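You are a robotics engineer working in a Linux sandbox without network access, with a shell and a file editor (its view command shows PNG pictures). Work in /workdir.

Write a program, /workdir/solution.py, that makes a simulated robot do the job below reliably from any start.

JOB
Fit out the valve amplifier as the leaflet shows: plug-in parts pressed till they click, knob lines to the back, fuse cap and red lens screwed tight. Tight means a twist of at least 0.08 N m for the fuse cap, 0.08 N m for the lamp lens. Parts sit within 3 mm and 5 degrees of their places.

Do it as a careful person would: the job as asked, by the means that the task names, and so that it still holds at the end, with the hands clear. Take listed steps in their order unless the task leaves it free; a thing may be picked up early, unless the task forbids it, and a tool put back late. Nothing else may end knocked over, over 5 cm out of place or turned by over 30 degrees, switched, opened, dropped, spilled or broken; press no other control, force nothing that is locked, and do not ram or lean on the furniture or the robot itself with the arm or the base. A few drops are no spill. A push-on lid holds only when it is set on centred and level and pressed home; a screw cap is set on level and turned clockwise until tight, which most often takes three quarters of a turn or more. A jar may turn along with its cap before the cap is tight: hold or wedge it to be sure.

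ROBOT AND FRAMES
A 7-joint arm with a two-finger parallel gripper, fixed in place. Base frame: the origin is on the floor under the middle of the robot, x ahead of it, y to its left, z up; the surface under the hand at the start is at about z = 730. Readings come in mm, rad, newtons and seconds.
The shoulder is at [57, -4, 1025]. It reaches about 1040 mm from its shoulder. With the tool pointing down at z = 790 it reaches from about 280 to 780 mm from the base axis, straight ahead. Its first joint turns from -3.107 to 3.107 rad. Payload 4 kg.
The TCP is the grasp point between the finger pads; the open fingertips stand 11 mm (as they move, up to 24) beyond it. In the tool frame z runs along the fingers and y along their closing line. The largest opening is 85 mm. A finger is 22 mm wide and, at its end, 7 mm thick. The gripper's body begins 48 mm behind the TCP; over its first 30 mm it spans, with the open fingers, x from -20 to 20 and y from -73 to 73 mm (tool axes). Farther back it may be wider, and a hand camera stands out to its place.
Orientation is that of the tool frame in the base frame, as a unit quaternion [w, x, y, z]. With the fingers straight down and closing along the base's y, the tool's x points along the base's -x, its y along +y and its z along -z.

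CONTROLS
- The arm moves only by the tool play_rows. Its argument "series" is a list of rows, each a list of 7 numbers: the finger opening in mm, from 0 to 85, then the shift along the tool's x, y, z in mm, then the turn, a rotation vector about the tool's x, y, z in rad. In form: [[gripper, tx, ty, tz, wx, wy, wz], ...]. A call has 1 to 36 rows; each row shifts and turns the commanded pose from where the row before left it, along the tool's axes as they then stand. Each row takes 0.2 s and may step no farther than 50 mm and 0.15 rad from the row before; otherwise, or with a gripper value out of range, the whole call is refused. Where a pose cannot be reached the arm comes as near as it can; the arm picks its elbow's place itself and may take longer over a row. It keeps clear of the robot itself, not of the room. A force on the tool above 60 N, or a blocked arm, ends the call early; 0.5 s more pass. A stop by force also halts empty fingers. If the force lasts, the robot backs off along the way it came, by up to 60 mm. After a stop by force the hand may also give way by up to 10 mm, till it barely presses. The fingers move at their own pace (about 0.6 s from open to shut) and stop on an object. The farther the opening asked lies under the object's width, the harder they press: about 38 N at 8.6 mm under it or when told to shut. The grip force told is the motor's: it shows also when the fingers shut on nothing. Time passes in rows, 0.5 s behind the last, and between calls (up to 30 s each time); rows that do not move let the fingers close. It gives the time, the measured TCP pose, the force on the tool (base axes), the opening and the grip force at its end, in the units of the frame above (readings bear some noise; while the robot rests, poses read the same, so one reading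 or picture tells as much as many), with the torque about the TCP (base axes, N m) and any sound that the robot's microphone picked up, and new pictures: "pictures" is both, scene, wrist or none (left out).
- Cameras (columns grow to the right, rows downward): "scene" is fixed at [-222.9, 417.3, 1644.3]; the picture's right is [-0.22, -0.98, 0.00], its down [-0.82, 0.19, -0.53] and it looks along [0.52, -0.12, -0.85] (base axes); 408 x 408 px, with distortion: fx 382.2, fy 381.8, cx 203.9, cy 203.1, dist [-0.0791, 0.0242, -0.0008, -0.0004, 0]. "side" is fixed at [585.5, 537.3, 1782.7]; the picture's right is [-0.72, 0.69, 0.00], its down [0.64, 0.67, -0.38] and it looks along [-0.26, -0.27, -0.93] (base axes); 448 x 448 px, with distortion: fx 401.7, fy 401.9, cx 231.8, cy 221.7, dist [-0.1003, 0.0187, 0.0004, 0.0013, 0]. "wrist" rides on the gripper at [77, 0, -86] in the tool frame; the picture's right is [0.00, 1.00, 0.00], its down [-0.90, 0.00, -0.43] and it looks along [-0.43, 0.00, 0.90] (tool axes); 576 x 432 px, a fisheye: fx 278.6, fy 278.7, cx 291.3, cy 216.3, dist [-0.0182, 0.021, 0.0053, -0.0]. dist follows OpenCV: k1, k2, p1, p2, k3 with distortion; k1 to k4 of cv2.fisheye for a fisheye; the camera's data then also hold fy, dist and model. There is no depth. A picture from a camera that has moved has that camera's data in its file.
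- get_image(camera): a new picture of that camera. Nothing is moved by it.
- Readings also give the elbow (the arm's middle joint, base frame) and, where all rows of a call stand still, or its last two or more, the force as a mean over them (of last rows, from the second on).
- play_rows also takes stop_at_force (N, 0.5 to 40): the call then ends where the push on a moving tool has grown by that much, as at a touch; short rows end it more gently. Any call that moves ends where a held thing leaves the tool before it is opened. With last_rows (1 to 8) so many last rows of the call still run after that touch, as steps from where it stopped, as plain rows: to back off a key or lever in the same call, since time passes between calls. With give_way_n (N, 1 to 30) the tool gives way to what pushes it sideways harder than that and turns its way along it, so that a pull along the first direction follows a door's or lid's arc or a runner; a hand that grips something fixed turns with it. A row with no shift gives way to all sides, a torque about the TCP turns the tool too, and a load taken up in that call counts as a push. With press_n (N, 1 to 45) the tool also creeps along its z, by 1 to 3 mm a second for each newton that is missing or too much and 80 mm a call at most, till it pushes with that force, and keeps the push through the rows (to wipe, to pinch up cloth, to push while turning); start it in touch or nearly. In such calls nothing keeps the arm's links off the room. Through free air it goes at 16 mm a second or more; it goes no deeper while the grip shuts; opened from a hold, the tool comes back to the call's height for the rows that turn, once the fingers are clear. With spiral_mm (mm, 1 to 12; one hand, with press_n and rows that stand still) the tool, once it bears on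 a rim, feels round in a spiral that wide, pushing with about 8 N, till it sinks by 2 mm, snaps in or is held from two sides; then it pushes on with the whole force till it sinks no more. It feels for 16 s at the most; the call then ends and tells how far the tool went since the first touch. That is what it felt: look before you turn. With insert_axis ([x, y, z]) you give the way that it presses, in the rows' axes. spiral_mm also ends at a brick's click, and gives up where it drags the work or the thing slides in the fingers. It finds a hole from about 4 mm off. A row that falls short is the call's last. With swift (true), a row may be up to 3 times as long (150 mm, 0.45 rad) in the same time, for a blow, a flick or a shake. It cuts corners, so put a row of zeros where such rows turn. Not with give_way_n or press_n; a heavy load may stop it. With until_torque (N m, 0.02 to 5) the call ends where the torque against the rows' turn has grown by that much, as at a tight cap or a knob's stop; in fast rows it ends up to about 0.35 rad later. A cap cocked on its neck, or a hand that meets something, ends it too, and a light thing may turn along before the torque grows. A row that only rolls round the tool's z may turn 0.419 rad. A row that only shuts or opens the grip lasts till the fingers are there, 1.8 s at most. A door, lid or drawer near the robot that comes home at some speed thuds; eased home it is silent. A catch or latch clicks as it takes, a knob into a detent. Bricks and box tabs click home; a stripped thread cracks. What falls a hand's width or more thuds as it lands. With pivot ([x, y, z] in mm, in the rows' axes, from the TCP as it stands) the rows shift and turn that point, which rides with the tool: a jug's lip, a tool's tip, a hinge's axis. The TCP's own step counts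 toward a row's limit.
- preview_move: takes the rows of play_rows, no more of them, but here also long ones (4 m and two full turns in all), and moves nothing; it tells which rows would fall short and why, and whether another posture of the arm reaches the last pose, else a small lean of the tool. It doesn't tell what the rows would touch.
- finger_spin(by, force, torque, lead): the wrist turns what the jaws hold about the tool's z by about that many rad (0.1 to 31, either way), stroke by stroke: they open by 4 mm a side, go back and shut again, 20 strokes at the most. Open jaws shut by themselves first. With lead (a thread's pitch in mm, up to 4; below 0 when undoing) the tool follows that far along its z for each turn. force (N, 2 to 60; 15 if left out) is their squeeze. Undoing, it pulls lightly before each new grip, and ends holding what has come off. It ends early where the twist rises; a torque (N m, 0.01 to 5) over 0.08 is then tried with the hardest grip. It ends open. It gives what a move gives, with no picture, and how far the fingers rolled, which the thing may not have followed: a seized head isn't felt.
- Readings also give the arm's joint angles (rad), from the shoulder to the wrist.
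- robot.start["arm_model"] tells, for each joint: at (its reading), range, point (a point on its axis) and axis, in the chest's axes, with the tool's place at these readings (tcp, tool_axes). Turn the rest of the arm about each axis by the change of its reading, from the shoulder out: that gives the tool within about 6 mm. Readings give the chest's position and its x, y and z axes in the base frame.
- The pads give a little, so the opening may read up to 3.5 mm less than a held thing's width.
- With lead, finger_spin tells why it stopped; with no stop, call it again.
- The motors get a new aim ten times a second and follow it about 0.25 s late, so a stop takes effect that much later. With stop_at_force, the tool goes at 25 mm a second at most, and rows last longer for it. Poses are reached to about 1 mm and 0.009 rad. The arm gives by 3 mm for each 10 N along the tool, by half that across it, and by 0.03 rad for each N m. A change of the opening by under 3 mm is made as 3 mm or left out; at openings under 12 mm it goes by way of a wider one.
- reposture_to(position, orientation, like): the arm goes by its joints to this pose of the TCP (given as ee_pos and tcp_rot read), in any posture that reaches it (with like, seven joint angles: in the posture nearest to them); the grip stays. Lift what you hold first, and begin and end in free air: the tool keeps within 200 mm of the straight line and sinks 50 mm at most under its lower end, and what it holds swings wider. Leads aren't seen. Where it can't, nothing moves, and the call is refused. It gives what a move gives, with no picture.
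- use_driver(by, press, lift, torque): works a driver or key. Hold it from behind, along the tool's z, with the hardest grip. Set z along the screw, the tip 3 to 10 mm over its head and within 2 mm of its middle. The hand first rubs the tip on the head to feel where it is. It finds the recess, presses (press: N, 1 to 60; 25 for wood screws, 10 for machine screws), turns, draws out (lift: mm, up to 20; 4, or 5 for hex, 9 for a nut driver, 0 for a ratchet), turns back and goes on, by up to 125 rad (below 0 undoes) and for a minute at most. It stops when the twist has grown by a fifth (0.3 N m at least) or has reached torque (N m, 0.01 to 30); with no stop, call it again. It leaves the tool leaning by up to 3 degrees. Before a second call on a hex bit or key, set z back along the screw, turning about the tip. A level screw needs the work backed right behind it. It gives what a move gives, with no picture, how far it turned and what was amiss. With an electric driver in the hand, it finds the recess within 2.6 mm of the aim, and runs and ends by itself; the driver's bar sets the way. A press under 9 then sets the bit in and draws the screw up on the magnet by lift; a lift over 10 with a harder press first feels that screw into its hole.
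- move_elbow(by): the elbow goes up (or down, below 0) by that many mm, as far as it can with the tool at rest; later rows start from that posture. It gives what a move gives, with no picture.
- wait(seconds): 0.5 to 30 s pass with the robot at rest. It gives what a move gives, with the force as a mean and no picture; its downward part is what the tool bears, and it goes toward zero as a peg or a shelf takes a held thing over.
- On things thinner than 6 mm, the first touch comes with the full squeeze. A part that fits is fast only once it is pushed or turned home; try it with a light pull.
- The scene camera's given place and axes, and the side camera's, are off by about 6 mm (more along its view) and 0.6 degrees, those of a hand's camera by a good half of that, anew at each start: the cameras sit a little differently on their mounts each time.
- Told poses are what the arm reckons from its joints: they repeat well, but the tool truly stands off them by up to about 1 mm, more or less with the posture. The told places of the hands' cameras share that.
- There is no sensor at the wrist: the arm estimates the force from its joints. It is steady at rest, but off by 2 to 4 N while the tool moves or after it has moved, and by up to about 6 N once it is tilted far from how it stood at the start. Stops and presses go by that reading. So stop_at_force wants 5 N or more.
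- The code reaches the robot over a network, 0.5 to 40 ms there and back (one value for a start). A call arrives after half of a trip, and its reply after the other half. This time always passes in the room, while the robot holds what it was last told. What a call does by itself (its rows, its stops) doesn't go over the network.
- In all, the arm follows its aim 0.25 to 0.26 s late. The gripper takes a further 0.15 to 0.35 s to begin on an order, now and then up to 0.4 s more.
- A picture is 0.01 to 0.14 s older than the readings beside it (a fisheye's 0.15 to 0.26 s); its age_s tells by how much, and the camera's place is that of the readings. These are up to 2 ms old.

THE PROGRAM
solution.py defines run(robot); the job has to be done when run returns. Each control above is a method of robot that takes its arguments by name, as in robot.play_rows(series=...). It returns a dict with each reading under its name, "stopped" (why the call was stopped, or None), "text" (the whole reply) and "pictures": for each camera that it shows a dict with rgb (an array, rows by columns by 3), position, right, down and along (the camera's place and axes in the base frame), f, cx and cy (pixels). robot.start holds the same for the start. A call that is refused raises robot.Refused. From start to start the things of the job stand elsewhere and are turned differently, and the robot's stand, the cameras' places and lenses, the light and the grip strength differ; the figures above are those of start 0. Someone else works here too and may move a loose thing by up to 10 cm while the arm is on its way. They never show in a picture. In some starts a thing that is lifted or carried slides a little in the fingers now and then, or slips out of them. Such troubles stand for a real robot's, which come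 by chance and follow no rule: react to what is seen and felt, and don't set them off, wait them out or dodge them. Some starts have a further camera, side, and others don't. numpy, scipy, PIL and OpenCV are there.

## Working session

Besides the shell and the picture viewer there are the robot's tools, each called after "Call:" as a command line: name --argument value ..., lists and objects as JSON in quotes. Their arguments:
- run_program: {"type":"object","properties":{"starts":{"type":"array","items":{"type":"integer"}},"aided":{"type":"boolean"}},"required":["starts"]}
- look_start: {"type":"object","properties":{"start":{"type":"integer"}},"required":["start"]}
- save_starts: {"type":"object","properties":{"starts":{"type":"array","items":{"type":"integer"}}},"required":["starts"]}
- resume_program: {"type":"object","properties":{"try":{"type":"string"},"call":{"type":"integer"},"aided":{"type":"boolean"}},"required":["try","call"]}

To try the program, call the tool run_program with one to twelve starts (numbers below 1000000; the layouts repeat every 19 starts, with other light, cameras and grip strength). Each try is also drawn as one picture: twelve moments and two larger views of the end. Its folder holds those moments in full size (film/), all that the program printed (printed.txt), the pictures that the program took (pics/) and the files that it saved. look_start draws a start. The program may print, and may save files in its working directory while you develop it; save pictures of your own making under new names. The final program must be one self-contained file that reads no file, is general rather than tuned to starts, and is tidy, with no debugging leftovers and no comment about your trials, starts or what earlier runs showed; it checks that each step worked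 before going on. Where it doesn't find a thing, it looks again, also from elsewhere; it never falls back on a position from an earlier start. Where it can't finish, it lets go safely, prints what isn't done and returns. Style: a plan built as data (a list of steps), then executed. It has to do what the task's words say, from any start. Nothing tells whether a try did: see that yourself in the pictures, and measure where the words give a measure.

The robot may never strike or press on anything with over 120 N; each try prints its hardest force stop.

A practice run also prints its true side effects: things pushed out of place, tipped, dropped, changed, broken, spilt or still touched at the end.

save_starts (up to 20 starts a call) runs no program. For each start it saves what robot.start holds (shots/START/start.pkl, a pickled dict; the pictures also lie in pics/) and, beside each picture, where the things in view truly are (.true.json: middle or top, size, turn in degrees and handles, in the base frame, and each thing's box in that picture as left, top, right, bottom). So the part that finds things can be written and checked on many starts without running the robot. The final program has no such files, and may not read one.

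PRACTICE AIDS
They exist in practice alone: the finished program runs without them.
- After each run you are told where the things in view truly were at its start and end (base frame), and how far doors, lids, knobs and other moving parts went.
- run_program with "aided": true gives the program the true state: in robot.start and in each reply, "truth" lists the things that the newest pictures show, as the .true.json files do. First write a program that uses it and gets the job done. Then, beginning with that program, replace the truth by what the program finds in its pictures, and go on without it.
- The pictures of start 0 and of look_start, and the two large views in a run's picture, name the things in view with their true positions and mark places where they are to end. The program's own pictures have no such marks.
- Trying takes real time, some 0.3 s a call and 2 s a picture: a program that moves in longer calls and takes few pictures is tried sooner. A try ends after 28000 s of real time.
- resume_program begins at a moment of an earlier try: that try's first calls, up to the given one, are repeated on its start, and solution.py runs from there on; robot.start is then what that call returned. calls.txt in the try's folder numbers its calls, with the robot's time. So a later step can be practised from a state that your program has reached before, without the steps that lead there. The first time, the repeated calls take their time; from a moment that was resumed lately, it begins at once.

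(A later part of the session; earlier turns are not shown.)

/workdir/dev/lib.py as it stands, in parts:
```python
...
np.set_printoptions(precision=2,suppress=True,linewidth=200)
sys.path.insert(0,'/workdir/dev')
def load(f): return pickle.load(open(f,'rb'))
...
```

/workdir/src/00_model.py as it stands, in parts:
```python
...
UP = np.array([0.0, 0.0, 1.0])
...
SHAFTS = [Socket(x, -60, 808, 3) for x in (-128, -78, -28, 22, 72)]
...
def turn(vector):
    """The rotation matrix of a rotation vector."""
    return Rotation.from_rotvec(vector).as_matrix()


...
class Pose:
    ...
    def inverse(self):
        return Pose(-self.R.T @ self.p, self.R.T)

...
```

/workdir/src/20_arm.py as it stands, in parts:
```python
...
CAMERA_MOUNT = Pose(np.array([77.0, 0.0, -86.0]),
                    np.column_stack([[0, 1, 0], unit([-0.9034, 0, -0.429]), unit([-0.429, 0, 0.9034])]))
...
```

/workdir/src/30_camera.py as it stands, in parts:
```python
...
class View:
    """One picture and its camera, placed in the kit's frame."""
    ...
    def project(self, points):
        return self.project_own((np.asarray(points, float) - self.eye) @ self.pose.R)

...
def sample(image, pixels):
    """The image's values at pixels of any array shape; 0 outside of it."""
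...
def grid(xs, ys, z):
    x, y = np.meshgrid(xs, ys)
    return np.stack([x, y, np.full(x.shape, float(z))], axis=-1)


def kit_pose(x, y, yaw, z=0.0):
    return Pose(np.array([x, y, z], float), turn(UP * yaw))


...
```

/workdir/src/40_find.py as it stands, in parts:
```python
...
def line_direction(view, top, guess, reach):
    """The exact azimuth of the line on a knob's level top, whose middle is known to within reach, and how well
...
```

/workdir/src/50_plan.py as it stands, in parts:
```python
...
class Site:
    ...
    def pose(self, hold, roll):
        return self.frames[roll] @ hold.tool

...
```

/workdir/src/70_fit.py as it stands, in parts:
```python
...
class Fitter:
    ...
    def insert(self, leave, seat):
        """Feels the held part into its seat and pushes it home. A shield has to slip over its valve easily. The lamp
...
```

```bash
cd /workdir && export OMP_NUM_THREADS=1 && cat > dev/verify.py <<'E'
"""usage: verify.py out.png RUNDIR:lensx:lensy:yawdeg ...  -> rectified last views of the five knobs and of the fuse holder"""
import sys,json; sys.path.insert(0,'/workdir/dev')
from lib import *
rows=[]
for arg in sys.argv[2:]:
    run,lx,ly,yaw=arg.split(':'); yaw=math.radians(float(yaw))
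    o=np.array([float(lx),float(ly),0])-turn(UP*yaw)@np.array([132,-68,0.]); kit=kit_pose(o[0],o[1],yaw)
    fs=sorted(glob.glob(f'/workdir/runs/{run}/pics/*_wrist.json'),key=lambda f:int(os.path.basename(f).split('_')[0]))
    vs=[]
    for f in fs[-110:]:
        d=json.load(open(f)); d['rgb']=cv2.imread(f[:-4]+'png')[:,:,::-1]; vs.append((int(os.path.basename(f).split('_')[0]),View(d,kit,None,30)))
    def tile(v,n,c,half=17,guide=True):
        P=grid(c[0]+np.linspace(-half,half,150),c[1]-np.linspace(-half,half,150),c[2])
        t=np.ascontiguousarray((255*(sample(v.rgb,v.project(P))/255).clip(0,1)**0.7)[:,:,::-1].astype(np.uint8))
        if guide: cv2.line(t,(75,0),(75,22),(0,255,0),1); cv2.line(t,(75,128),(75,149),(0,255,0),1)
        cv2.putText(t,str(n),(2,12),0,0.4,(0,255,255),1); return t
    tiles=[]; firsts=[]
    for s in SHAFTS:
        c=np.array([s.x,s.y,814.5])
        ok=[(n,v) for n,v in vs if np.linalg.norm(v.eye-c)<175 and sample(v.free,v.project(c[None]+[[0,6,0]]))[0]>0.9 and (v.eye-c)[2]/np.linalg.norm(v.eye-c)>0.6]
        n,v=ok[-1]; az,st=line_direction(v,c,math.pi/2,4)
        t=tile(v,n,c); cv2.putText(t,f'{math.degrees(az)-90:+.1f}',(100,146),0,0.45,(0,255,255),1); tiles.append(t)
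    c=np.array([138,-12,820.])
    ok=[(n,v) for n,v in vs if np.linalg.norm(v.eye-c)<260 and sample(v.free,v.project(c[None]))[0]>0.9]
    bright=[sample(v.rgb,v.project(np.array([[138,-12,824.]])))[0].mean() for n,v in ok]
    pick=np.linspace(0,len(ok)-1,4).astype(int) if ok else []
    tiles+= [tile(ok[i][1],ok[i][0],c,25,False) for i in pick]
    while len(tiles)<9: tiles.append(np.zeros((150,150,3),np.uint8))
    row=np.hstack(tiles); cv2.putText(row,run[-4:],(2,146),0,0.5,(255,255,255),1); rows.append(row)
cv2.imwrite(sys.argv[1],np.vstack(rows))
E
python dev/verify.py v/ver037.png 037_start3000:586:145:-45 037_start3001:445:216:-45 037_start3002:445:216:-45 037_start3003:551:251:-45
```

```text
(no output)
```

View /workdir/v/ver037.png

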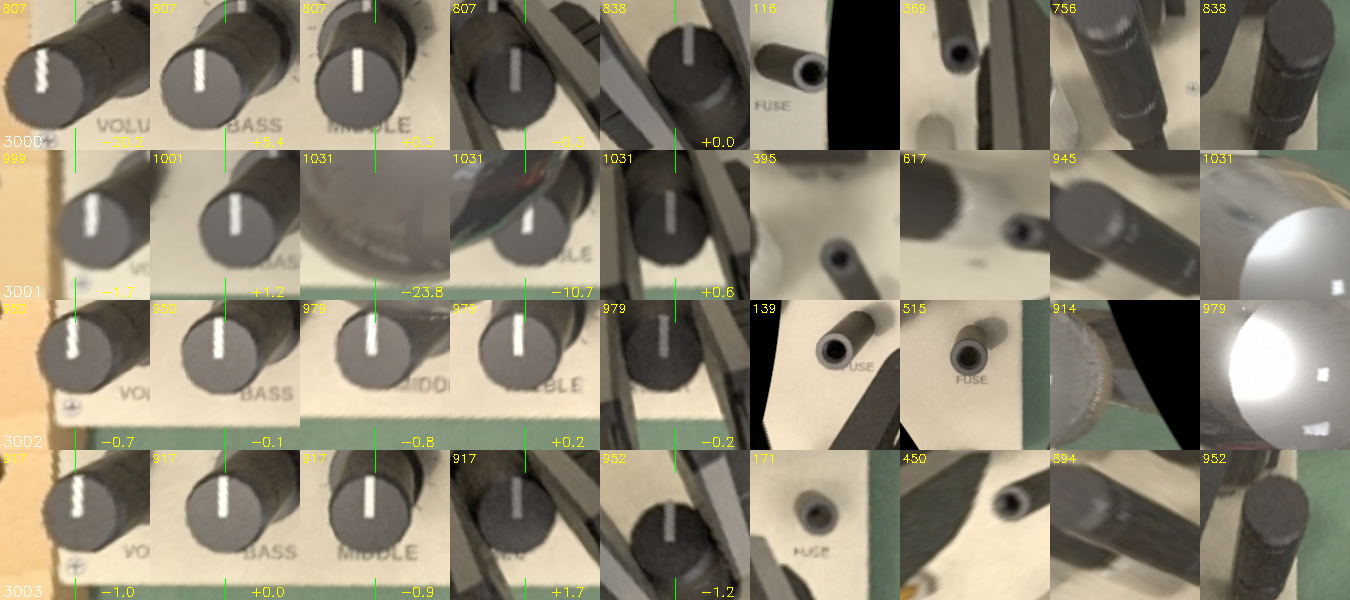

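```bash
cd /workdir && export OMP_NUM_THREADS=1 && python - <<'E'
s=open('dev/verify.py').read()
a=s.index("        ok=[(n,v) for n,v in vs if np.linalg.norm(v.eye-c)<175")
b=s.index("    while len(tiles)<9")
s=s[:a]+'''        tcp=lambda v:(v.pose@CAMERA_MOUNT.inverse()).p
        ok=[(n,v) for n,v in vs if np.linalg.norm((tcp(v)-c)[:2])<14 and abs(tcp(v)[2]-c[2])<25]
        n,v=ok[-1]; az,st=line_direction(v,c,math.pi/2,4)
        t=tile(v,n,c); cv2.putText(t,f'{math.degrees(az)-90:+.1f}',(100,146),0,0.45,(0,255,255),1); tiles.append(t)
    film=cv2.imread(f'/workdir/runs/{run}/film.png'); end=cv2.resize(film[600:1000,690:1230],(405,300),interpolation=cv2.INTER_AREA)
    scene=cv2.resize(cv2.imread(sorted(glob.glob(f'/workdir/runs/{run}/film/*.png'))[-1]),(300,300),interpolation=cv2.INTER_AREA)
    tiles.append(np.zeros((150,150,3),np.uint8))
    row=np.hstack([np.vstack([np.hstack(tiles[:3]),np.hstack(tiles[3:6])]),end,scene]); cv2.putText(row,run[-4:],(320,230),0,0.9,(255,255,255),2); rows.append(row)
cv2.imwrite(sys.argv[1],np.vstack(rows))
'''
open('dev/verify.py','w').write(s)
E
python dev/verify.py v/ver037.png 037_start3000:586:145:-45 037_start3001:445:216:-45 037_start3002:445:216:-45 037_start3003:551:251:-45
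```

```text
(no output)
```

View /workdir/v/ver037.png

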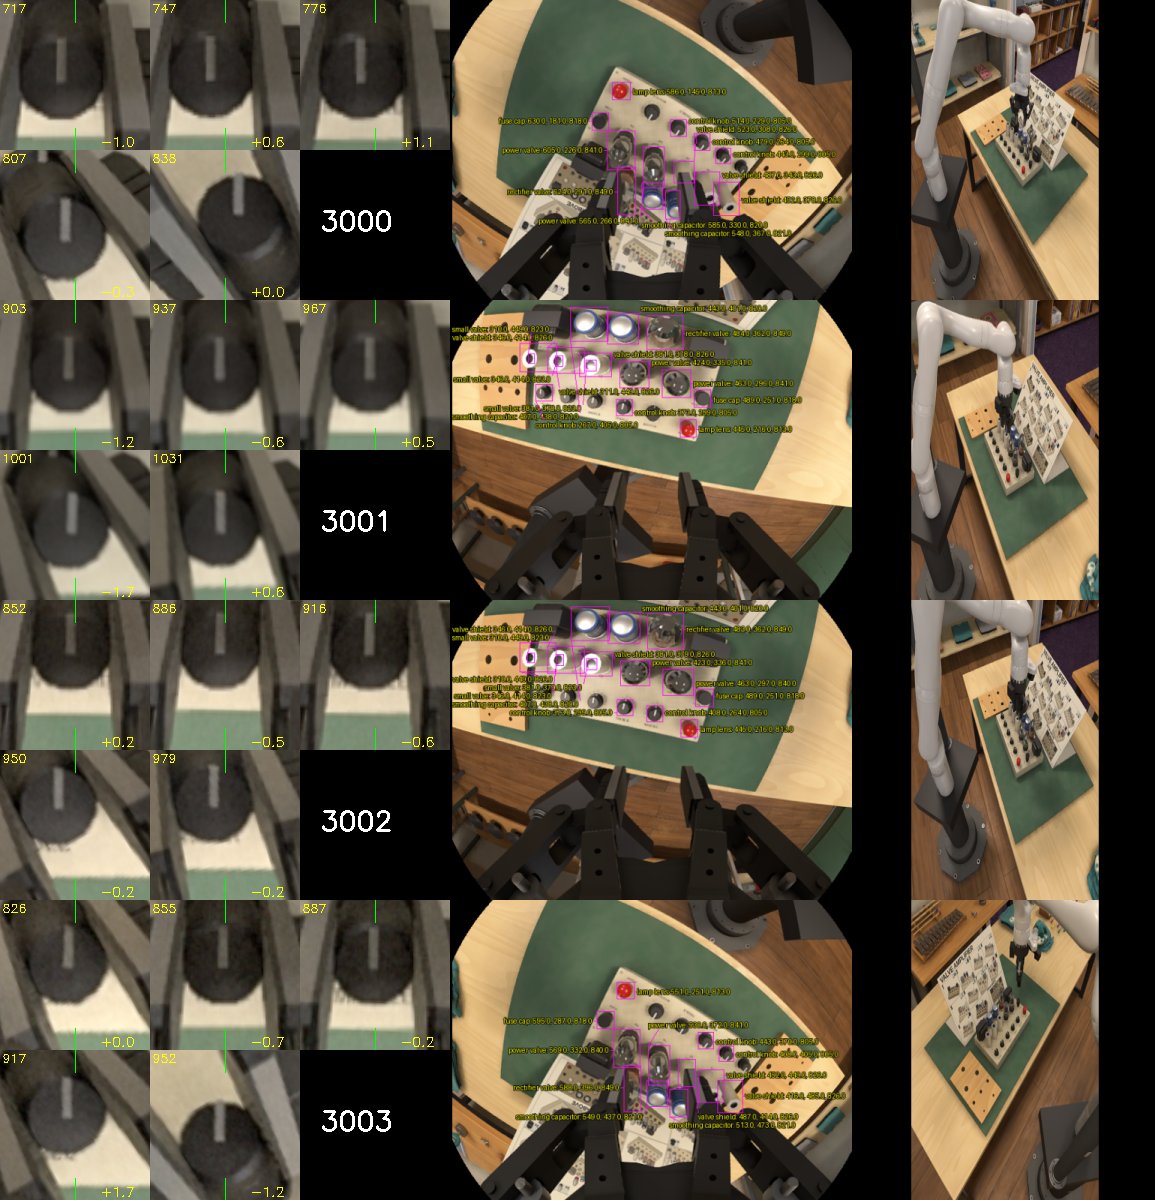

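Call:
run_program --starts '[3004,3005,3006,3007]'

```text
start 3004: the program ran to its end; ended at 1758 s after 806 calls; force stops 0; side effects: none; picture: runs/038_start3004/film.png
truly, at the start (base frame, mm): fuse middle [210.0, 415.0, 758.0], turned -45.0 degrees; small valve middle [170.0, 372.0, 752.0], turned -104.0 degrees; valve shield middle [521.0, 96.0, 756.0], turned -110.0 degrees; small valve middle [238.0, 311.0, 752.0], turned 170.0 degrees; valve shield middle [833.0, 164.0, 756.0], turned -82.0 degrees; small valve middle [412.0, 132.0, 752.0], turned 103.0 degrees; valve shield middle [759.0, 60.0, 756.0], turned -49.0 degrees; power valve middle [301.0, 513.0, 790.0], turned -45.0 degrees; power valve middle [475.0, 576.0, 758.0], turned -127.0 degrees; rectifier valve middle [382.0, 535.0, 799.0], turned -45.0 degrees; smoothing capacitor middle [743.0, 190.0, 760.0], turned 110.0 degrees; smoothing capacitor middle [940.0, 72.0, 748.0], turned -155.0 degrees; pilot lamp middle [423.0, 580.0, 748.0], turned 3.0 degrees; fuse cap middle [766.0, -19.0, 753.0], turned -94.0 degrees; lamp lens middle [693.0, -89.0, 753.0], turned -132.0 degrees; control knob middle [605.0, 28.0, 751.0], turned -20.0 degrees
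truly, at the end (base frame, mm): small valve middle [452.0, 378.0, 823.0], turned 134.0 degrees; valve shield middle [487.0, 343.0, 826.0], turned -143.0 degrees; small valve middle [487.0, 343.0, 823.0], turned -44.0 degrees; valve shield middle [523.0, 308.0, 826.0], turned -148.0 degrees; small valve middle [523.0, 307.0, 823.0], turned -135.0 degrees; valve shield middle [452.0, 378.0, 826.0], turned 158.0 degrees; power valve middle [605.0, 226.0, 841.0], turned -135.0 degrees; power valve middle [565.0, 265.0, 840.0], turned -123.0 degrees; rectifier valve middle [625.0, 291.0, 849.0], turned -89.0 degrees; smoothing capacitor middle [585.0, 330.0, 821.0], turned -48.0 degrees; smoothing capacitor middle [548.0, 367.0, 821.0], turned -82.0 degrees; fuse cap middle [630.0, 180.0, 818.0], turned -77.0 degrees; lamp lens middle [586.0, 145.0, 813.0], turned -9.0 degrees; control knob middle [443.0, 299.0, 805.0], turned -45.0 degrees; control knob middle [408.0, 335.0, 805.0], turned -46.0 degrees; control knob middle [514.0, 228.0, 805.0], turned -46.0 degrees

start 3005: the program ran to its end; ended at 1929 s after 875 calls; force stops 0; side effects: none; picture: runs/038_start3005/film.png
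truly, at the start (base frame, mm): small valve middle [136.0, 486.0, 752.0], turned 26.0 degrees; valve shield middle [726.0, 269.0, 756.0], turned -63.0 degrees; small valve middle [283.0, 359.0, 752.0], turned -69.0 degrees; valve shield middle [739.0, 152.0, 774.0], turned -45.0 degrees; small valve middle [417.0, 251.0, 752.0], turned -72.0 degrees; valve shield middle [759.0, -140.0, 744.0], turned -52.0 degrees; power valve middle [407.0, 683.0, 758.0], turned -88.0 degrees; power valve middle [454.0, 633.0, 758.0], turned -72.0 degrees; rectifier valve middle [382.0, 605.0, 799.0], turned -45.0 degrees; smoothing capacitor middle [763.0, 205.0, 760.0], turned -27.0 degrees; smoothing capacitor middle [880.0, 229.0, 760.0], turned -134.0 degrees; pilot lamp middle [324.0, 349.0, 748.0], turned -115.0 degrees; fuse cap middle [755.0, 65.0, 753.0], turned -66.0 degrees; lamp lens middle [684.0, 20.0, 757.0], turned -45.0 degrees; control knob middle [605.0, 99.0, 751.0], turned -20.0 degrees; control knob middle [645.0, 60.0, 751.0], turned -85.0 degrees
truly, at the end (base frame, mm): small valve middle [522.0, 378.0, 823.0], turned -150.0 degrees; valve shield middle [452.0, 449.0, 826.0], turned -127.0 degrees; small valve middle [452.0, 449.0, 823.0], turned -164.0 degrees; valve shield middle [487.0, 414.0, 826.0], turned -91.0 degrees; small valve middle [487.0, 413.0, 823.0], turned -120.0 degrees; valve shield middle [522.0, 379.0, 826.0], turned -7.0 degrees; power valve middle [604.0, 296.0, 841.0], turned -99.0 degrees; power valve middle [565.0, 336.0, 840.0], turned -116.0 degrees; rectifier valve middle [624.0, 361.0, 849.0], turned -60.0 degrees; smoothing capacitor middle [585.0, 401.0, 821.0], turned 49.0 degrees; smoothing capacitor middle [549.0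, 439.0, 821.0], turned -83.0 degrees; fuse cap middle [630.0, 251.0, 818.0], turned -50.0 degrees; lamp lens middle [586.0, 216.0, 813.0], turned -44.0 degrees; control knob middle [443.0, 370.0, 805.0], turned -45.0 degrees; control knob middle [549.0, 264.0, 805.0], turned -44.0 degrees; control knob middle [479.0, 335.0, 805.0], turned -44.0 degrees

start 3006: the program ran to its end; ended at 2025 s after 879 calls; force stops 0; side effects: none; picture: runs/038_start3006/film.png
truly, at the start (base frame, mm): fuse middle [442.0, 495.0, 758.0], turned -90.0 degrees; small valve middle [582.0, 570.0, 740.0], turned 91.0 degrees; valve shield middle [631.0, -50.0, 756.0], turned 2.0 degrees; small valve middle [742.0, 472.0, 752.0], turned -61.0 degrees; valve shield middle [702.0, -130.0, 756.0], turned 69.0 degrees; small valve middle [474.0, 614.0, 741.0], turned -90.0 degrees; valve shield middle [560.0, -181.0, 756.0], turned 76.0 degrees; power valve middle [575.0, 500.0, 790.0], turned -90.0 degrees; power valve middle [602.0, 354.0, 758.0], turned 9.0 degrees; rectifier valve middle [648.0, 458.0, 799.0], turned -90.0 degrees; smoothing capacitor middle [628.0, -119.0, 760.0], turned -83.0 degrees; smoothing capacitor middle [656.0, -195.0, 759.0], turned 159.0 degrees; pilot lamp middle [390.0, 409.0, 748.0], turned -108.0 degrees; fuse cap middle [515.0, -170.0, 753.0], turned -90.0 degrees; lamp lens middle [448.0, -170.0, 757.0], turned -90.0 degrees; control knob middle [448.0, -58.0, 751.0], turned -65.0 degrees
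truly, at the end (base frame, mm): small valve middle [587.0, 198.0, 823.0], turned -75.0 degrees; valve shield middle [587.0, 248.0, 826.0], turned -70.0 degrees; small valve middle [587.0, 298.0, 823.0], turned 88.0 degrees; valve shield middle [587.0, 298.0, 826.0], turned 176.0 degrees; small valve middle [587.0, 248.0, 823.0], turned 167.0 degrees; valve shield middle [587.0, 198.0, 826.0], turned -172.0 degrees; power valve middle [587.0, 138.0, 841.0], turned 86.0 degrees; power valve middle [587.0, 81.0, 841.0], turned -152.0 degrees; rectifier valve middle [647.0, 114.0, 849.0], turned 0.0 degrees; smoothing capacitor middle [647.0, 170.0, 820.0], turned -94.0 degrees; smoothing capacitor middle [647.0, 222.0, 821.0], turned -47.0 degrees; pilot lamp middle [517.0, 38.0, 808.0], turned -64.0 degrees; fuse cap middle [573.0, 32.0, 818.0], turned 94.0 degrees; lamp lens middle [517.0, 38.0, 813.0], turned 31.0 degrees; control knob middle [525.0, 248.0, 805.0], turned -90.0 degrees; control knob middle [525.0, 298.0, 805.0], turned -89.0 degrees

start 3007: the program ran to its end; ended at 2050 s after 900 calls; force stops 0; side effects: none; picture: runs/038_start3007/film.png
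truly, at the start (base frame, mm): fuse middle [104.0, 450.0, 758.0], turned -45.0 degrees; small valve middle [245.0, 330.0, 752.0], turned 176.0 degrees; valve shield middle [594.0, 156.0, 774.0], turned -45.0 degrees; small valve middle [199.0, 318.0, 753.0], turned 9.0 degrees; valve shield middle [633.0, 117.0, 774.0], turned -45.0 degrees; small valve middle [322.0, 179.0, 752.0], turned 123.0 degrees; valve shield middle [683.0, -8.0, 750.0], turned -163.0 degrees; power valve middle [159.0, 623.0, 746.0], turned 144.0 degrees; power valve middle [260.0, 654.0, 758.0], turned 41.0 degrees; rectifier valve middle [350.0, 594.0, 762.0], turned 18.0 degrees; smoothing capacitor middle [634.0, 218.0, 760.0], turned 15.0 degrees; smoothing capacitor middle [747.0, 66.0, 753.0], turned -7.0 degrees; pilot lamp middle [97.0, 531.0, 736.0], turned 163.0 degrees; fuse cap middle [713.0, -16.0, 741.0], turned -148.0 degrees; lamp lens middle [578.0, -16.0, 757.0], turned -45.0 degrees; control knob middle [499.0, 64.0, 751.0], turned -20.0 degrees
truly, at the end (base frame, mm): small valve middle [416.0, 343.0, 823.0], turned 119.0 degrees; valve shield middle [417.0, 343.0, 826.0], turned 29.0 degrees; small valve middle [346.0, 414.0, 823.0], turned 132.0 degrees; valve shield middle [381.0, 378.0, 826.0], turned -107.0 degrees; small valve middle [381.0, 378.0, 823.0], turned -121.0 degrees; valve shield middle [346.0, 414.0, 826.0], turned -97.0 degrees; power valve middle [499.0, 261.0, 840.0], turned -27.0 degrees; power valve middle [458.0, 300.0, 841.0], turned -89.0 degrees; rectifier valve middle [518.0, 326.0, 849.0], turned -13.0 degrees; smoothing capacitor middle [442.0, 402.0, 821.0], turned -102.0 degrees; smoothing capacitor middle [479.0, 366.0, 821.0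], turned -6.0 degrees; pilot lamp middle [480.0, 180.0, 808.0], turned 69.0 degrees; fuse cap middle [524.0, 216.0, 818.0], turned -61.0 degrees; lamp lens middle [480.0, 180.0, 813.0], turned -44.0 degrees; control knob middle [337.0, 335.0, 805.0], turned -45.0 degrees; control knob middle [302.0, 370.0, 805.0], turned -45.0 degrees
```

```bash
cd /workdir && export OMP_NUM_THREADS=1; for s in 3004 3005 3006 3007; do echo "== $s: $(cat runs/038_start$s/printed.txt)"; done; python dev/verify.py v/ver038.png 038_start3004:586:145:-45 038_start3005:586:216:-45 038_start3006:517:38:-90 038_start3007:480:180:-45
```

```text
== 3004: 
== 3005: 
== 3006: 
== 3007: 
```

View /workdir/v/ver038.png

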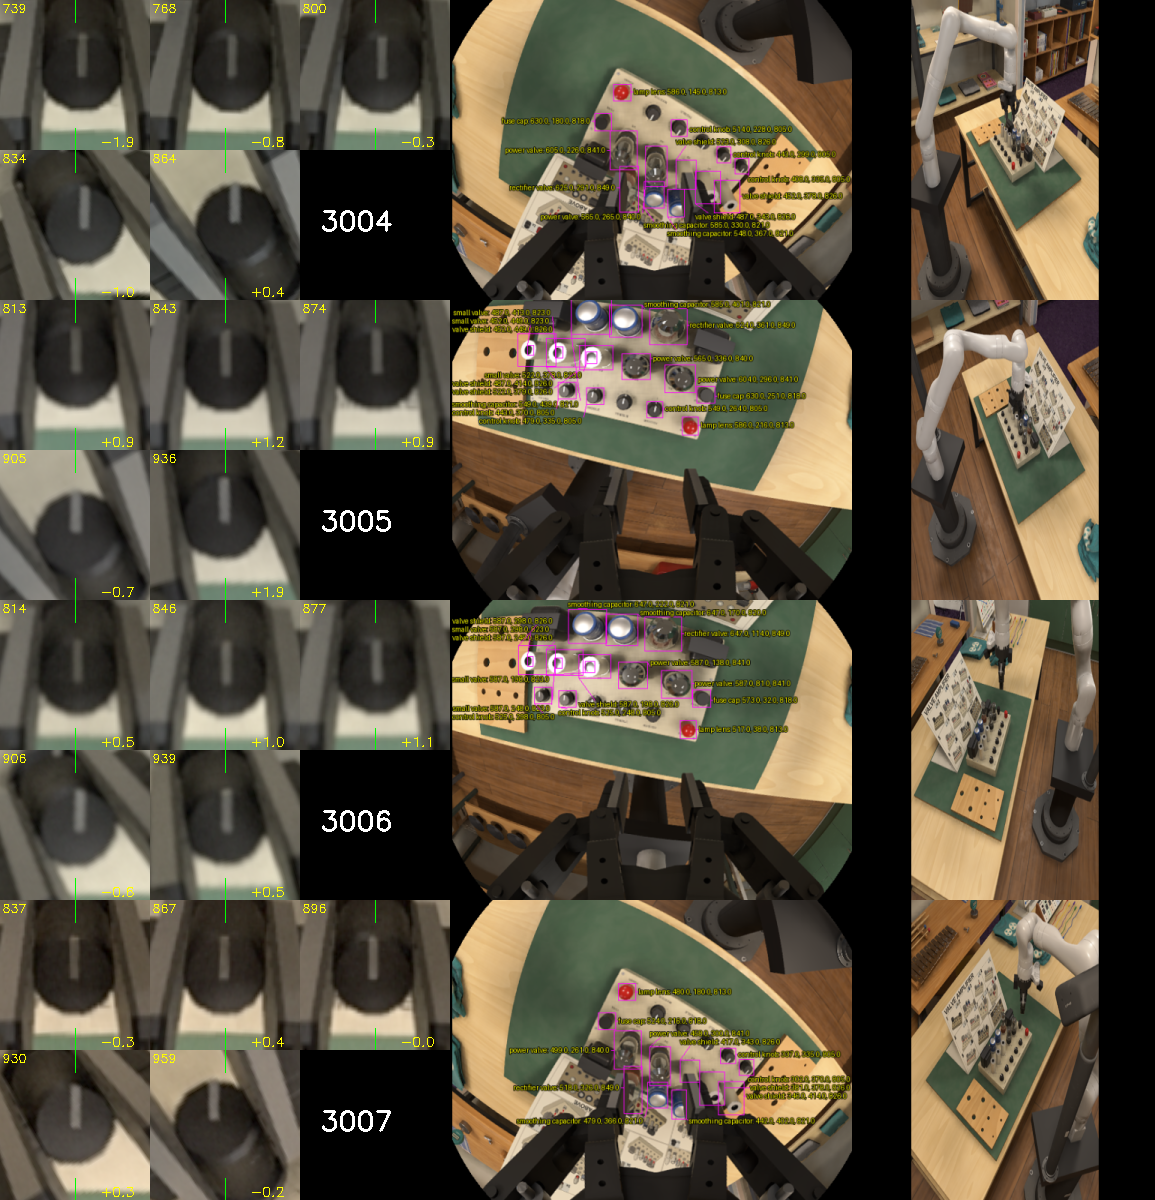

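Call:
run_program --starts '[3008,3009,3010,3011]'

```text
start 3008: the program ran to its end; ended at 1736 s after 767 calls; force stops 0; side effects: none; picture: runs/039_start3008/film.png
truly, at the start (base frame, mm): fuse middle [174.0, 450.0, 758.0], turned -45.0 degrees; small valve middle [271.0, 358.0, 752.0], turned 127.0 degrees; valve shield middle [657.0, 207.0, 756.0], turned 139.0 degrees; small valve middle [321.0, 269.0, 752.0], turned 153.0 degrees; valve shield middle [709.0, 138.0, 756.0], turned 148.0 degrees; small valve middle [367.0, 282.0, 752.0], turned 52.0 degrees; valve shield middle [611.0, -46.0, 756.0], turned -174.0 degrees; power valve middle [425.0, 598.0, 758.0], turned 22.0 degrees; power valve middle [378.0, 648.0, 758.0], turned -18.0 degrees; rectifier valve middle [346.0, 570.0, 799.0], turned -45.0 degrees; smoothing capacitor middle [783.0, 190.0, 760.0], turned -139.0 degrees; smoothing capacitor middle [793.0, 77.0, 759.0], turned -143.0 degrees; pilot lamp middle [216.0, 346.0, 748.0], turned 161.0 degrees; fuse cap middle [726.0, 22.0, 753.0], turned 90.0 degrees; lamp lens middle [649.0, -15.0, 757.0], turned -45.0 degrees; control knob middle [570.0, 64.0, 751.0], turned -20.0 degrees
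truly, at the end (base frame, mm): small valve middle [452.0, 378.0, 823.0], turned -89.0 degrees; valve shield middle [416.0, 414.0, 826.0], turned 138.0 degrees; small valve middle [487.0, 343.0, 823.0], turned -135.0 degrees; valve shield middle [487.0, 343.0, 826.0], turned -129.0 degrees; small valve middle [416.0, 414.0, 823.0], turned 139.0 degrees; valve shield middle [452.0, 379.0, 826.0], turned -128.0 degrees; power valve middle [569.0, 261.0, 841.0], turned 170.0 degrees; power valve middle [529.0, 300.0, 841.0], turned -174.0 degrees; rectifier valve middle [589.0, 326.0, 849.0], turned -60.0 degrees; smoothing capacitor middle [513.0, 403.0, 821.0], turned -104.0 degrees; smoothing capacitor middle [549.0, 366.0, 820.0], turned -86.0 degrees; pilot lamp middle [551.0, 181.0, 808.0], turned -105.0 degrees; fuse cap middle [595.0, 216.0, 818.0], turned 107.0 degrees; lamp lens middle [551.0, 181.0, 813.0], turned 77.0 degrees; control knob middle [408.0, 335.0, 805.0], turned -44.0 degrees; control knob middle [373.0, 370.0, 805.0], turned -46.0 degrees

start 3009: the program ran to its end; ended at 1794 s after 801 calls; force stops 0; side effects: none; picture: runs/039_start3009/film.png
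truly, at the start (base frame, mm): small valve middle [447.0, 277.0, 753.0], turned 157.0 degrees; valve shield middle [503.0, -122.0, 756.0], turned 164.0 degrees; small valve middle [501.0, 93.0, 752.0], turned -36.0 degrees; valve shield middle [697.0, -243.0, 756.0], turned -53.0 degrees; small valve middle [780.0, 261.0, 752.0], turned -122.0 degrees; valve shield middle [622.0, -349.0, 756.0], turned -106.0 degrees; power valve middle [678.0, 420.0, 746.0], turned -108.0 degrees; power valve middle [625.0, 215.0, 790.0], turned -90.0 degrees; rectifier valve middle [698.0, 258.0, 799.0], turned -90.0 degrees; smoothing capacitor middle [758.0, -332.0, 760.0], turned 116.0 degrees; smoothing capacitor middle [597.0, -456.0, 748.0], turned 20.0 degrees; pilot lamp middle [508.0, 141.0, 748.0], turned 177.0 degrees; fuse cap middle [565.0, -370.0, 753.0], turned -90.0 degrees; lamp lens middle [498.0, -370.0, 757.0], turned -90.0 degrees; control knob middle [498.0, -258.0, 751.0], turned -65.0 degrees; control knob middle [498.0, -314.0, 751.0], turned -130.0 degrees
truly, at the end (base frame, mm): small valve middle [637.0, 98.0, 823.0], turned 104.0 degrees; valve shield middle [637.0, 98.0, 826.0], turned 117.0 degrees; small valve middle [637.0, 47.0, 823.0], turned -134.0 degrees; valve shield middle [637.0, -2.0, 826.0], turned 175.0 degrees; small valve middle [637.0, -2.0, 823.0], turned 165.0 degrees; valve shield middle [637.0, 48.0, 826.0], turned -158.0 degrees; power valve middle [637.0, -62.0, 841.0], turned -53.0 degrees; power valve middle [637.0, -118.0, 840.0], turned 45.0 degrees; rectifier valve middle [697.0, -86.0, 849.0], turned -32.0 degrees; smoothing capacitor middle [697.0, 22.0, 821.0], turned -125.0 degrees; smoothing capacitor middle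 [697.0, -30.0, 820.0], turned -119.0 degrees; pilot lamp middle [567.0, -162.0, 808.0], turned -41.0 degrees; fuse cap middle [623.0, -168.0, 818.0], turned -73.0 degrees; lamp lens middle [567.0, -162.0, 813.0], turned -46.0 degrees; control knob middle [575.0, -2.0, 805.0], turned -90.0 degrees; control knob middle [575.0, -52.0, 805.0], turned -90.0 degrees

start 3010: the program ran to its end; ended at 1728 s after 767 calls; force stops 0; side effects: none; picture: runs/039_start3010/film.png
truly, at the start (base frame, mm): small valve middle [280.0, 259.0, 752.0], turned -129.0 degrees; valve shield middle [762.0, 162.0, 756.0], turned 170.0 degrees; small valve middle [119.0, 373.0, 752.0], turned -143.0 degrees; valve shield middle [801.0, 119.0, 756.0], turned 160.0 degrees; small valve middle [216.0, 543.0, 740.0], turned 112.0 degrees; valve shield middle [521.0, -38.0, 756.0], turned -155.0 degrees; power valve middle [293.0, 714.0, 746.0], turned 103.0 degrees; power valve middle [403.0, 544.0, 758.0], turned -106.0 degrees; rectifier valve middle [346.0, 499.0, 799.0], turned -45.0 degrees; smoothing capacitor middle [729.0, 99.0, 760.0], turned -127.0 degrees; smoothing capacitor middle [818.0, 34.0, 759.0], turned 165.0 degrees; pilot lamp middle [215.0, 261.0, 748.0], turned -124.0 degrees; fuse cap middle [697.0, -39.0, 753.0], turned -45.0 degrees; lamp lens middle [649.0, -86.0, 757.0], turned -45.0 degrees; control knob middle [570.0, -7.0, 751.0], turned -20.0 degrees; control knob middle [610.0, -46.0, 751.0], turned -85.0 degrees
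truly, at the end (base frame, mm): small valve middle [416.0, 343.0, 823.0], turned 133.0 degrees; valve shield middle [487.0, 272.0, 826.0], turned -129.0 degrees; small valve middle [451.0, 307.0, 823.0], turned -31.0 degrees; valve shield middle [416.0, 343.0, 826.0], turned 154.0 degrees; small valve middle [487.0, 272.0, 823.0], turned 1.0 degrees; valve shield middle [452.0, 308.0, 826.0], turned -112.0 degrees; power valve middle [569.0, 190.0, 841.0], turned -10.0 degrees; power valve middle [529.0, 230.0, 840.0], turned -90.0 degrees; rectifier valve middle [588.0, 255.0, 849.0], turned -75.0 degrees; smoothing capacitor middle [513.0, 332.0, 820.0], turned -100.0 degrees; smoothing capacitor middle [549.0, 295.0, 821.0], turned -64.0 degrees; pilot lamp middle [551.0, 110.0, 808.0], turned -42.0 degrees; fuse cap middle [594.0, 145.0, 818.0], turned -28.0 degrees; lamp lens middle [551.0, 110.0, 813.0], turned -43.0 degrees; control knob middle [443.0, 229.0, 805.0], turned -45.0 degrees; control knob middle [408.0, 264.0, 805.0], turned -46.0 degrees

start 3011: the program ran to its end; ended at 1805 s after 823 calls; force stops 0; side effects: none; picture: runs/039_start3011/film.png
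truly, at the start (base frame, mm): small valve middle [202.0, 624.0, 741.0], turned -74.0 degrees; valve shield middle [685.0, 190.0, 756.0], turned 162.0 degrees; small valve middle [374.0, 305.0, 752.0], turned -85.0 degrees; valve shield middle [739.0, 152.0, 774.0], turned -45.0 degrees; small valve middle [448.0, 260.0, 752.0], turned -22.0 degrees; valve shield middle [621.0, 7.0, 756.0], turned 1.0 degrees; power valve middle [300.0, 583.0, 790.0], turned -45.0 degrees; power valve middle [360.0, 523.0, 790.0], turned -45.0 degrees; rectifier valve middle [444.0, 663.0, 762.0], turned 97.0 degrees; smoothing capacitor middle [735.0, 248.0, 760.0], turned 45.0 degrees; smoothing capacitor middle [901.0, 0.0, 748.0], turned -68.0 degrees; pilot lamp middle [162.0, 555.0, 736.0], turned -68.0 degrees; fuse cap middle [757.0, 63.0, 753.0], turned 106.0 degrees; lamp lens middle [698.0, -1.0, 754.0], turned -126.0 degrees; control knob middle [605.0, 99.0, 751.0], turned -20.0 degrees; control knob middle [645.0, 60.0, 751.0], turned -85.0 degrees
truly, at the end (base frame, mm): small valve middle [523.0, 379.0, 823.0], turned 117.0 degrees; valve shield middle [452.0, 449.0, 826.0], turned 160.0 degrees; small valve middle [452.0, 449.0, 822.0], turned 135.0 degrees; valve shield middle [523.0, 379.0, 826.0], turned -90.0 degrees; small valve middle [487.0, 414.0, 823.0], turned -89.0 degrees; valve shield middle [487.0, 414.0, 826.0], turned -143.0 degrees; power valve middle [565.0, 336.0, 840.0], turned 76.0 degrees; power valve middle [605.0, 297.0, 840.0], turned 91.0 degrees; rectifier valve middle [624.0, 362.0, 849.0], turned 145.0 degrees; smoothing capacitor middle [548.0, 438.0, 820.0], turned -85.0 degrees; smoothing capacitor middle [585.0, 401.0,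 821.0], turned 48.0 degrees; pilot lamp middle [586.0, 216.0, 808.0], turned 86.0 degrees; fuse cap middle [630.0, 251.0, 818.0], turned 122.0 degrees; lamp lens middle [586.0, 216.0, 813.0], turned -15.0 degrees; control knob middle [514.0, 299.0, 805.0], turned -44.0 degrees; control knob middle [550.0, 264.0, 805.0], turned -46.0 degrees
```

```bash
cd /workdir && export OMP_NUM_THREADS=1; for s in 3008 3009 3010 3011; do echo "== $s: $(cat runs/039_start$s/printed.txt)"; done; python dev/verify.py v/ver039.png 039_start3008:551:181:-45 039_start3009:567:-162:-90 039_start3010:551:110:-45 039_start3011:586:216:-45
```

```text
== 3008: 
== 3009: 
== 3010: 
== 3011: 
```

View /workdir/v/ver039.png

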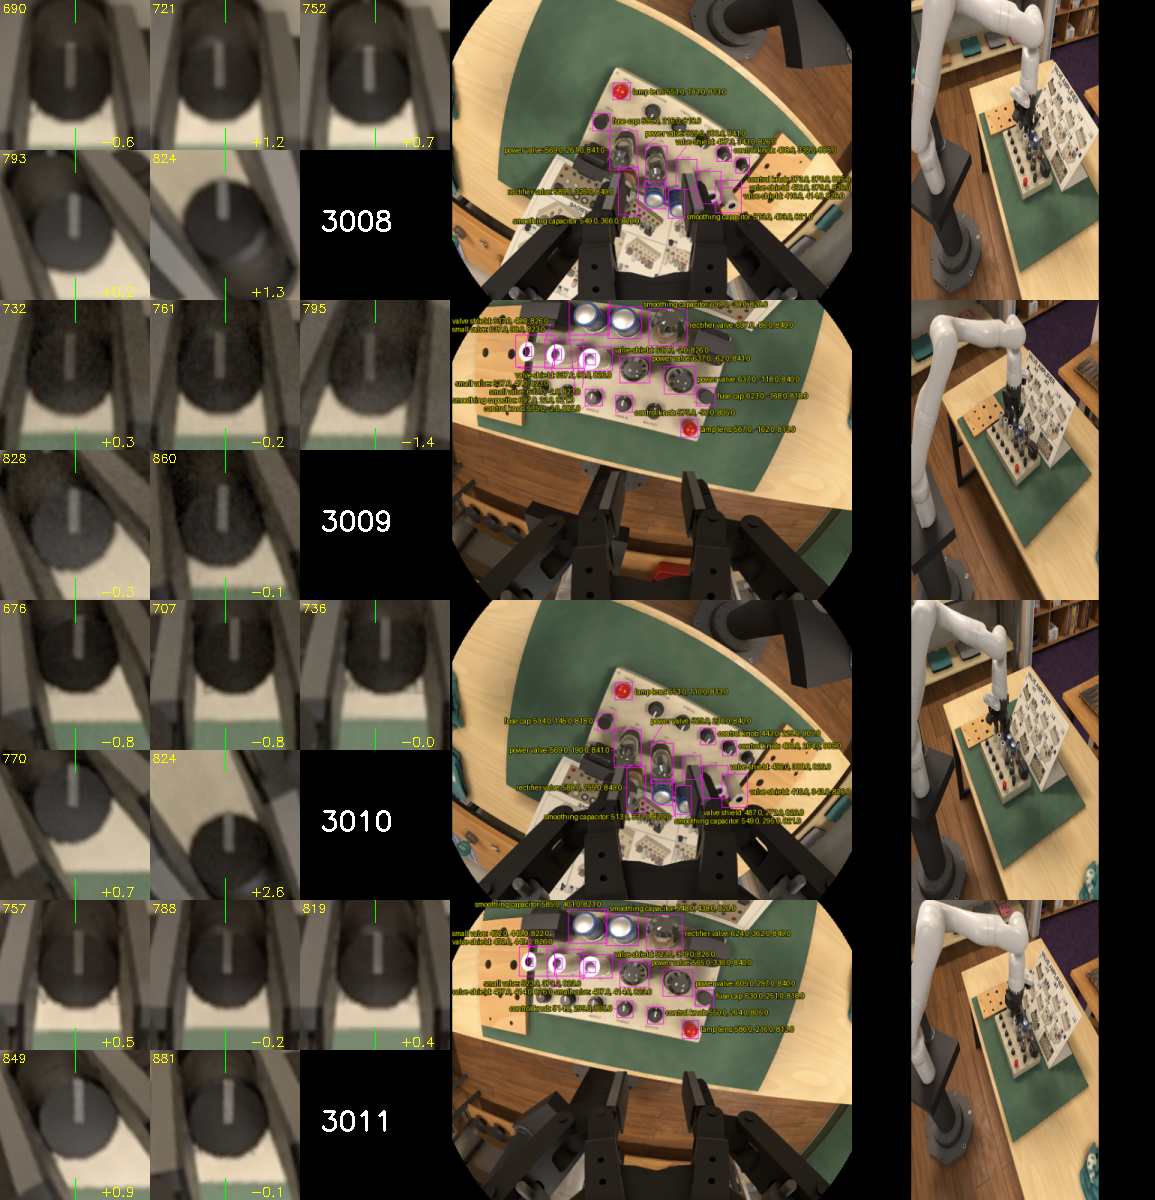

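Call:
run_program --starts '[3012,3013,3014,3015]'

```text
start 3012: the program ran to its end; ended at 1810 s after 788 calls; force stops 0; side effects: none; picture: runs/040_start3012/film.png
truly, at the start (base frame, mm): fuse middle [104.0, 450.0, 758.0], turned -45.0 degrees; small valve middle [98.0, 404.0, 752.0], turned 31.0 degrees; valve shield middle [605.0, 152.0, 756.0], turned -67.0 degrees; small valve middle [308.0, 252.0, 752.0], turned -154.0 degrees; valve shield middle [662.0, 141.0, 756.0], turned -151.0 degrees; small valve middle [52.0, 453.0, 753.0], turned 13.0 degrees; valve shield middle [563.0, -68.0, 756.0], turned -70.0 degrees; power valve middle [103.0, 692.0, 746.0], turned 148.0 degrees; power valve middle [261.0, 650.0, 758.0], turned -114.0 degrees; rectifier valve middle [276.0, 570.0, 799.0], turned -45.0 degrees; smoothing capacitor middle [688.0, 200.0, 760.0], turned -95.0 degrees; smoothing capacitor middle [774.0, 187.0, 760.0], turned 169.0 degrees; pilot lamp middle [92.0, 548.0, 736.0], turned -123.0 degrees; fuse cap middle [672.0, 4.0, 741.0], turned -78.0 degrees; lamp lens middle [578.0, -16.0, 757.0], turned -45.0 degrees; control knob middle [499.0, 64.0, 751.0], turned -20.0 degrees
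truly, at the end (base frame, mm): small valve middle [345.0, 413.0, 823.0], turned 159.0 degrees; valve shield middle [346.0, 414.0, 826.0], turned 162.0 degrees; small valve middle [416.0, 343.0, 823.0], turned -176.0 degrees; valve shield middle [381.0, 378.0, 826.0], turned -135.0 degrees; small valve middle [381.0, 378.0, 823.0], turned 155.0 degrees; valve shield middle [417.0, 343.0, 826.0], turned -142.0 degrees; power valve middle [499.0, 261.0, 840.0], turned -75.0 degrees; power valve middle [459.0, 300.0, 840.0], turned -66.0 degrees; rectifier valve middle [518.0, 326.0, 849.0], turned -45.0 degrees; smoothing capacitor middle [442.0, 402.0, 821.0], turned -99.0 degrees; smoothing capacitor middle [479.0, 365.0, 821.0], turned -61.0 degrees; pilot lamp middle [480.0, 180.0, 808.0], turned 154.0 degrees; fuse cap middle [524.0, 216.0, 818.0], turned -60.0 degrees; lamp lens middle [480.0, 180.0, 813.0], turned 86.0 degrees; control knob middle [373.0, 299.0, 805.0], turned -45.0 degrees; control knob middle [337.0, 334.0, 805.0], turned -45.0 degrees

start 3013: the program ran to its end; ended at 2645 s after 1089 calls; force stops 0; side effects: none; picture: runs/040_start3013/film.png
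truly, at the start (base frame, mm): fuse middle [139.0, 486.0, 758.0], turned -45.0 degrees; small valve middle [160.0, 611.0, 740.0], turned 137.0 degrees; valve shield middle [629.0, 191.0, 774.0], turned -45.0 degrees; small valve middle [266.0, 423.0, 753.0], turned -42.0 degrees; valve shield middle [668.0, 152.0, 774.0], turned -45.0 degrees; small valve middle [262.0, 718.0, 740.0], turned 126.0 degrees; valve shield middle [837.0, 2.0, 744.0], turned -40.0 degrees; power valve middle [387.0, 662.0, 758.0], turned -155.0 degrees; power valve middle [290.0, 523.0, 790.0], turned -45.0 degrees; rectifier valve middle [311.0, 605.0, 799.0], turned -45.0 degrees; smoothing capacitor middle [673.0, 224.0, 759.0], turned 84.0 degrees; smoothing capacitor middle [781.0, 241.0, 759.0], turned 85.0 degrees; pilot lamp middle [252.0, 378.0, 748.0], turned -164.0 degrees; fuse cap middle [677.0, 74.0, 753.0], turned 92.0 degrees; lamp lens middle [621.0, -8.0, 753.0], turned 136.0 degrees; control knob middle [535.0, 99.0, 751.0], turned -20.0 degrees
truly, at the end (base frame, mm): small valve middle [451.0, 379.0, 823.0], turned 67.0 degrees; valve shield middle [416.0, 414.0, 826.0], turned -121.0 degrees; small valve middle [416.0, 414.0, 823.0], turned -90.0 degrees; valve shield middle [452.0, 379.0, 826.0], turned -105.0 degrees; small valve middle [381.0, 449.0, 823.0], turned -16.0 degrees; valve shield middle [381.0, 449.0, 826.0], turned -68.0 degrees; power valve middle [494.0, 336.0, 840.0], turned -75.0 degrees; power valve middle [534.0, 296.0, 840.0], turned 91.0 degrees; rectifier valve middle [554.0, 362.0, 849.0], turned 15.0 degrees; smoothing capacitor middle [514.0, 401.0, 820.0], turned -91.0 degrees; smoothing capacitor middle [477.0, 438.0, 820.0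], turned 99.0 degrees; fuse cap middle [559.0, 251.0, 818.0], turned 108.0 degrees; lamp lens middle [515.0, 216.0, 813.0], turned -107.0 degrees; control knob middle [408.0, 335.0, 805.0], turned -43.0 degrees; control knob middle [443.0, 299.0, 805.0], turned -45.0 degrees; control knob middle [372.0, 370.0, 805.0], turned -45.0 degrees

start 3014: the program ran to its end; ended at 1934 s after 882 calls; force stops 0; side effects: none; picture: runs/040_start3014/film.png
truly, at the start (base frame, mm): fuse middle [210.0, 486.0, 758.0], turned -45.0 degrees; small valve middle [192.0, 603.0, 741.0], turned 9.0 degrees; valve shield middle [700.0, 191.0, 774.0], turned -45.0 degrees; small valve middle [481.0, 656.0, 753.0], turned 32.0 degrees; valve shield middle [756.0, 161.0, 756.0], turned -95.0 degrees; small valve middle [308.0, 355.0, 752.0], turned 67.0 degrees; valve shield middle [798.0, -58.0, 744.0], turned -71.0 degrees; power valve middle [261.0, 700.0, 746.0], turned -51.0 degrees; power valve middle [360.0, 523.0, 790.0], turned -45.0 degrees; rectifier valve middle [408.0, 677.0, 762.0], turned -7.0 degrees; smoothing capacitor middle [730.0, 274.0, 760.0], turned 141.0 degrees; smoothing capacitor middle [906.0, 198.0, 760.0], turned 142.0 degrees; pilot lamp middle [150.0, 481.0, 748.0], turned -126.0 degrees; fuse cap middle [732.0, 67.0, 753.0], turned -45.0 degrees; lamp lens middle [690.0, -2.0, 754.0], turned 50.0 degrees; control knob middle [605.0, 99.0, 751.0], turned -20.0 degrees
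truly, at the end (base frame, mm): small valve middle [522.0, 378.0, 823.0], turned 119.0 degrees; valve shield middle [522.0, 379.0, 826.0], turned -91.0 degrees; small valve middle [452.0, 449.0, 823.0], turned 116.0 degrees; valve shield middle [452.0, 449.0, 826.0], turned 161.0 degrees; small valve middle [487.0, 414.0, 823.0], turned -135.0 degrees; valve shield middle [487.0, 414.0, 826.0], turned -73.0 degrees; power valve middle [565.0, 336.0, 841.0], turned 3.0 degrees; power valve middle [605.0, 297.0, 841.0], turned 95.0 degrees; rectifier valve middle [624.0, 362.0, 849.0], turned -150.0 degrees; smoothing capacitor middle [585.0, 401.0, 821.0], turned -101.0 degrees; smoothing capacitor middle [548.0, 438.0, 820.0], turned -31.0 degrees; fuse cap middle [630.0, 251.0, 818.0], turned -27.0 degrees; lamp lens middle [586.0, 216.0, 813.0], turned 27.0 degrees; control knob middle [443.0, 370.0, 805.0], turned -45.0 degrees; control knob middle [408.0, 405.0, 805.0], turned -43.0 degrees; control knob middle [514.0, 299.0, 805.0], turned -46.0 degrees

start 3015: the program ran to its end; ended at 2109 s after 960 calls; force stops 0; side effects: none; picture: runs/040_start3015/film.png
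truly, at the start (base frame, mm): small valve middle [218.0, 353.0, 752.0], turned -124.0 degrees; valve shield middle [731.0, 136.0, 756.0], turned 170.0 degrees; small valve middle [457.0, 206.0, 752.0], turned 41.0 degrees; valve shield middle [563.0, 68.0, 756.0], turned -123.0 degrees; small valve middle [168.0, 405.0, 752.0], turned 39.0 degrees; valve shield middle [732.0, -89.0, 751.0], turned -111.0 degrees; power valve middle [300.0, 513.0, 790.0], turned -45.0 degrees; power valve middle [256.0, 698.0, 746.0], turned 115.0 degrees; rectifier valve middle [418.0, 584.0, 762.0], turned 70.0 degrees; smoothing capacitor middle [766.0, 178.0, 760.0], turned -163.0 degrees; smoothing capacitor middle [874.0, 165.0, 760.0], turned 64.0 degrees; pilot lamp middle [361.0, 260.0, 748.0], turned -149.0 degrees; fuse cap middle [732.0, -3.0, 753.0], turned -45.0 degrees; lamp lens middle [682.0, -80.0, 753.0], turned 20.0 degrees; control knob middle [605.0, 29.0, 751.0], turned -20.0 degrees; control knob middle [645.0, -11.0, 751.0], turned -85.0 degrees
truly, at the end (base frame, mm): small valve middle [451.0, 378.0, 823.0], turned -161.0 degrees; valve shield middle [452.0, 379.0, 826.0], turned 175.0 degrees; small valve middle [487.0, 343.0, 823.0], turned -130.0 degrees; valve shield middle [487.0, 343.0, 826.0], turned -61.0 degrees; small valve middle [522.0, 307.0, 823.0], turned -149.0 degrees; valve shield middle [523.0, 308.0, 826.0], turned 131.0 degrees; power valve middle [605.0, 226.0, 841.0], turned 105.0 degrees; power valve middle [564.0, 265.0, 841.0], turned -153.0 degrees; rectifier valve middle [625.0, 291.0, 849.0], turned -143.0 degrees; smoothing capacitor middle [585.0, 330.0, 820.0], turned -109.0 degrees; smoothing capacitor middle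 [548.0, 367.0, 821.0], turned -85.0 degrees; pilot lamp middle [586.0, 145.0, 808.0], turned -34.0 degrees; fuse cap middle [630.0, 181.0, 818.0], turned -47.0 degrees; lamp lens middle [586.0, 145.0, 813.0], turned -116.0 degrees; control knob middle [514.0, 229.0, 805.0], turned -45.0 degrees; control knob middle [479.0, 264.0, 805.0], turned -44.0 degrees
```

```bash
cd /workdir && export OMP_NUM_THREADS=1; for s in 3012 3013 3014 3015; do echo "== $s: $(cat runs/040_start$s/printed.txt)"; done; python dev/verify.py v/ver040.png 040_start3012:480:180:-45 040_start3013:515:216:-45 040_start3014:586:216:-45 040_start3015:586:145:-45
```

```text
== 3012: 
== 3013: 
== 3014: 
== 3015: 
```

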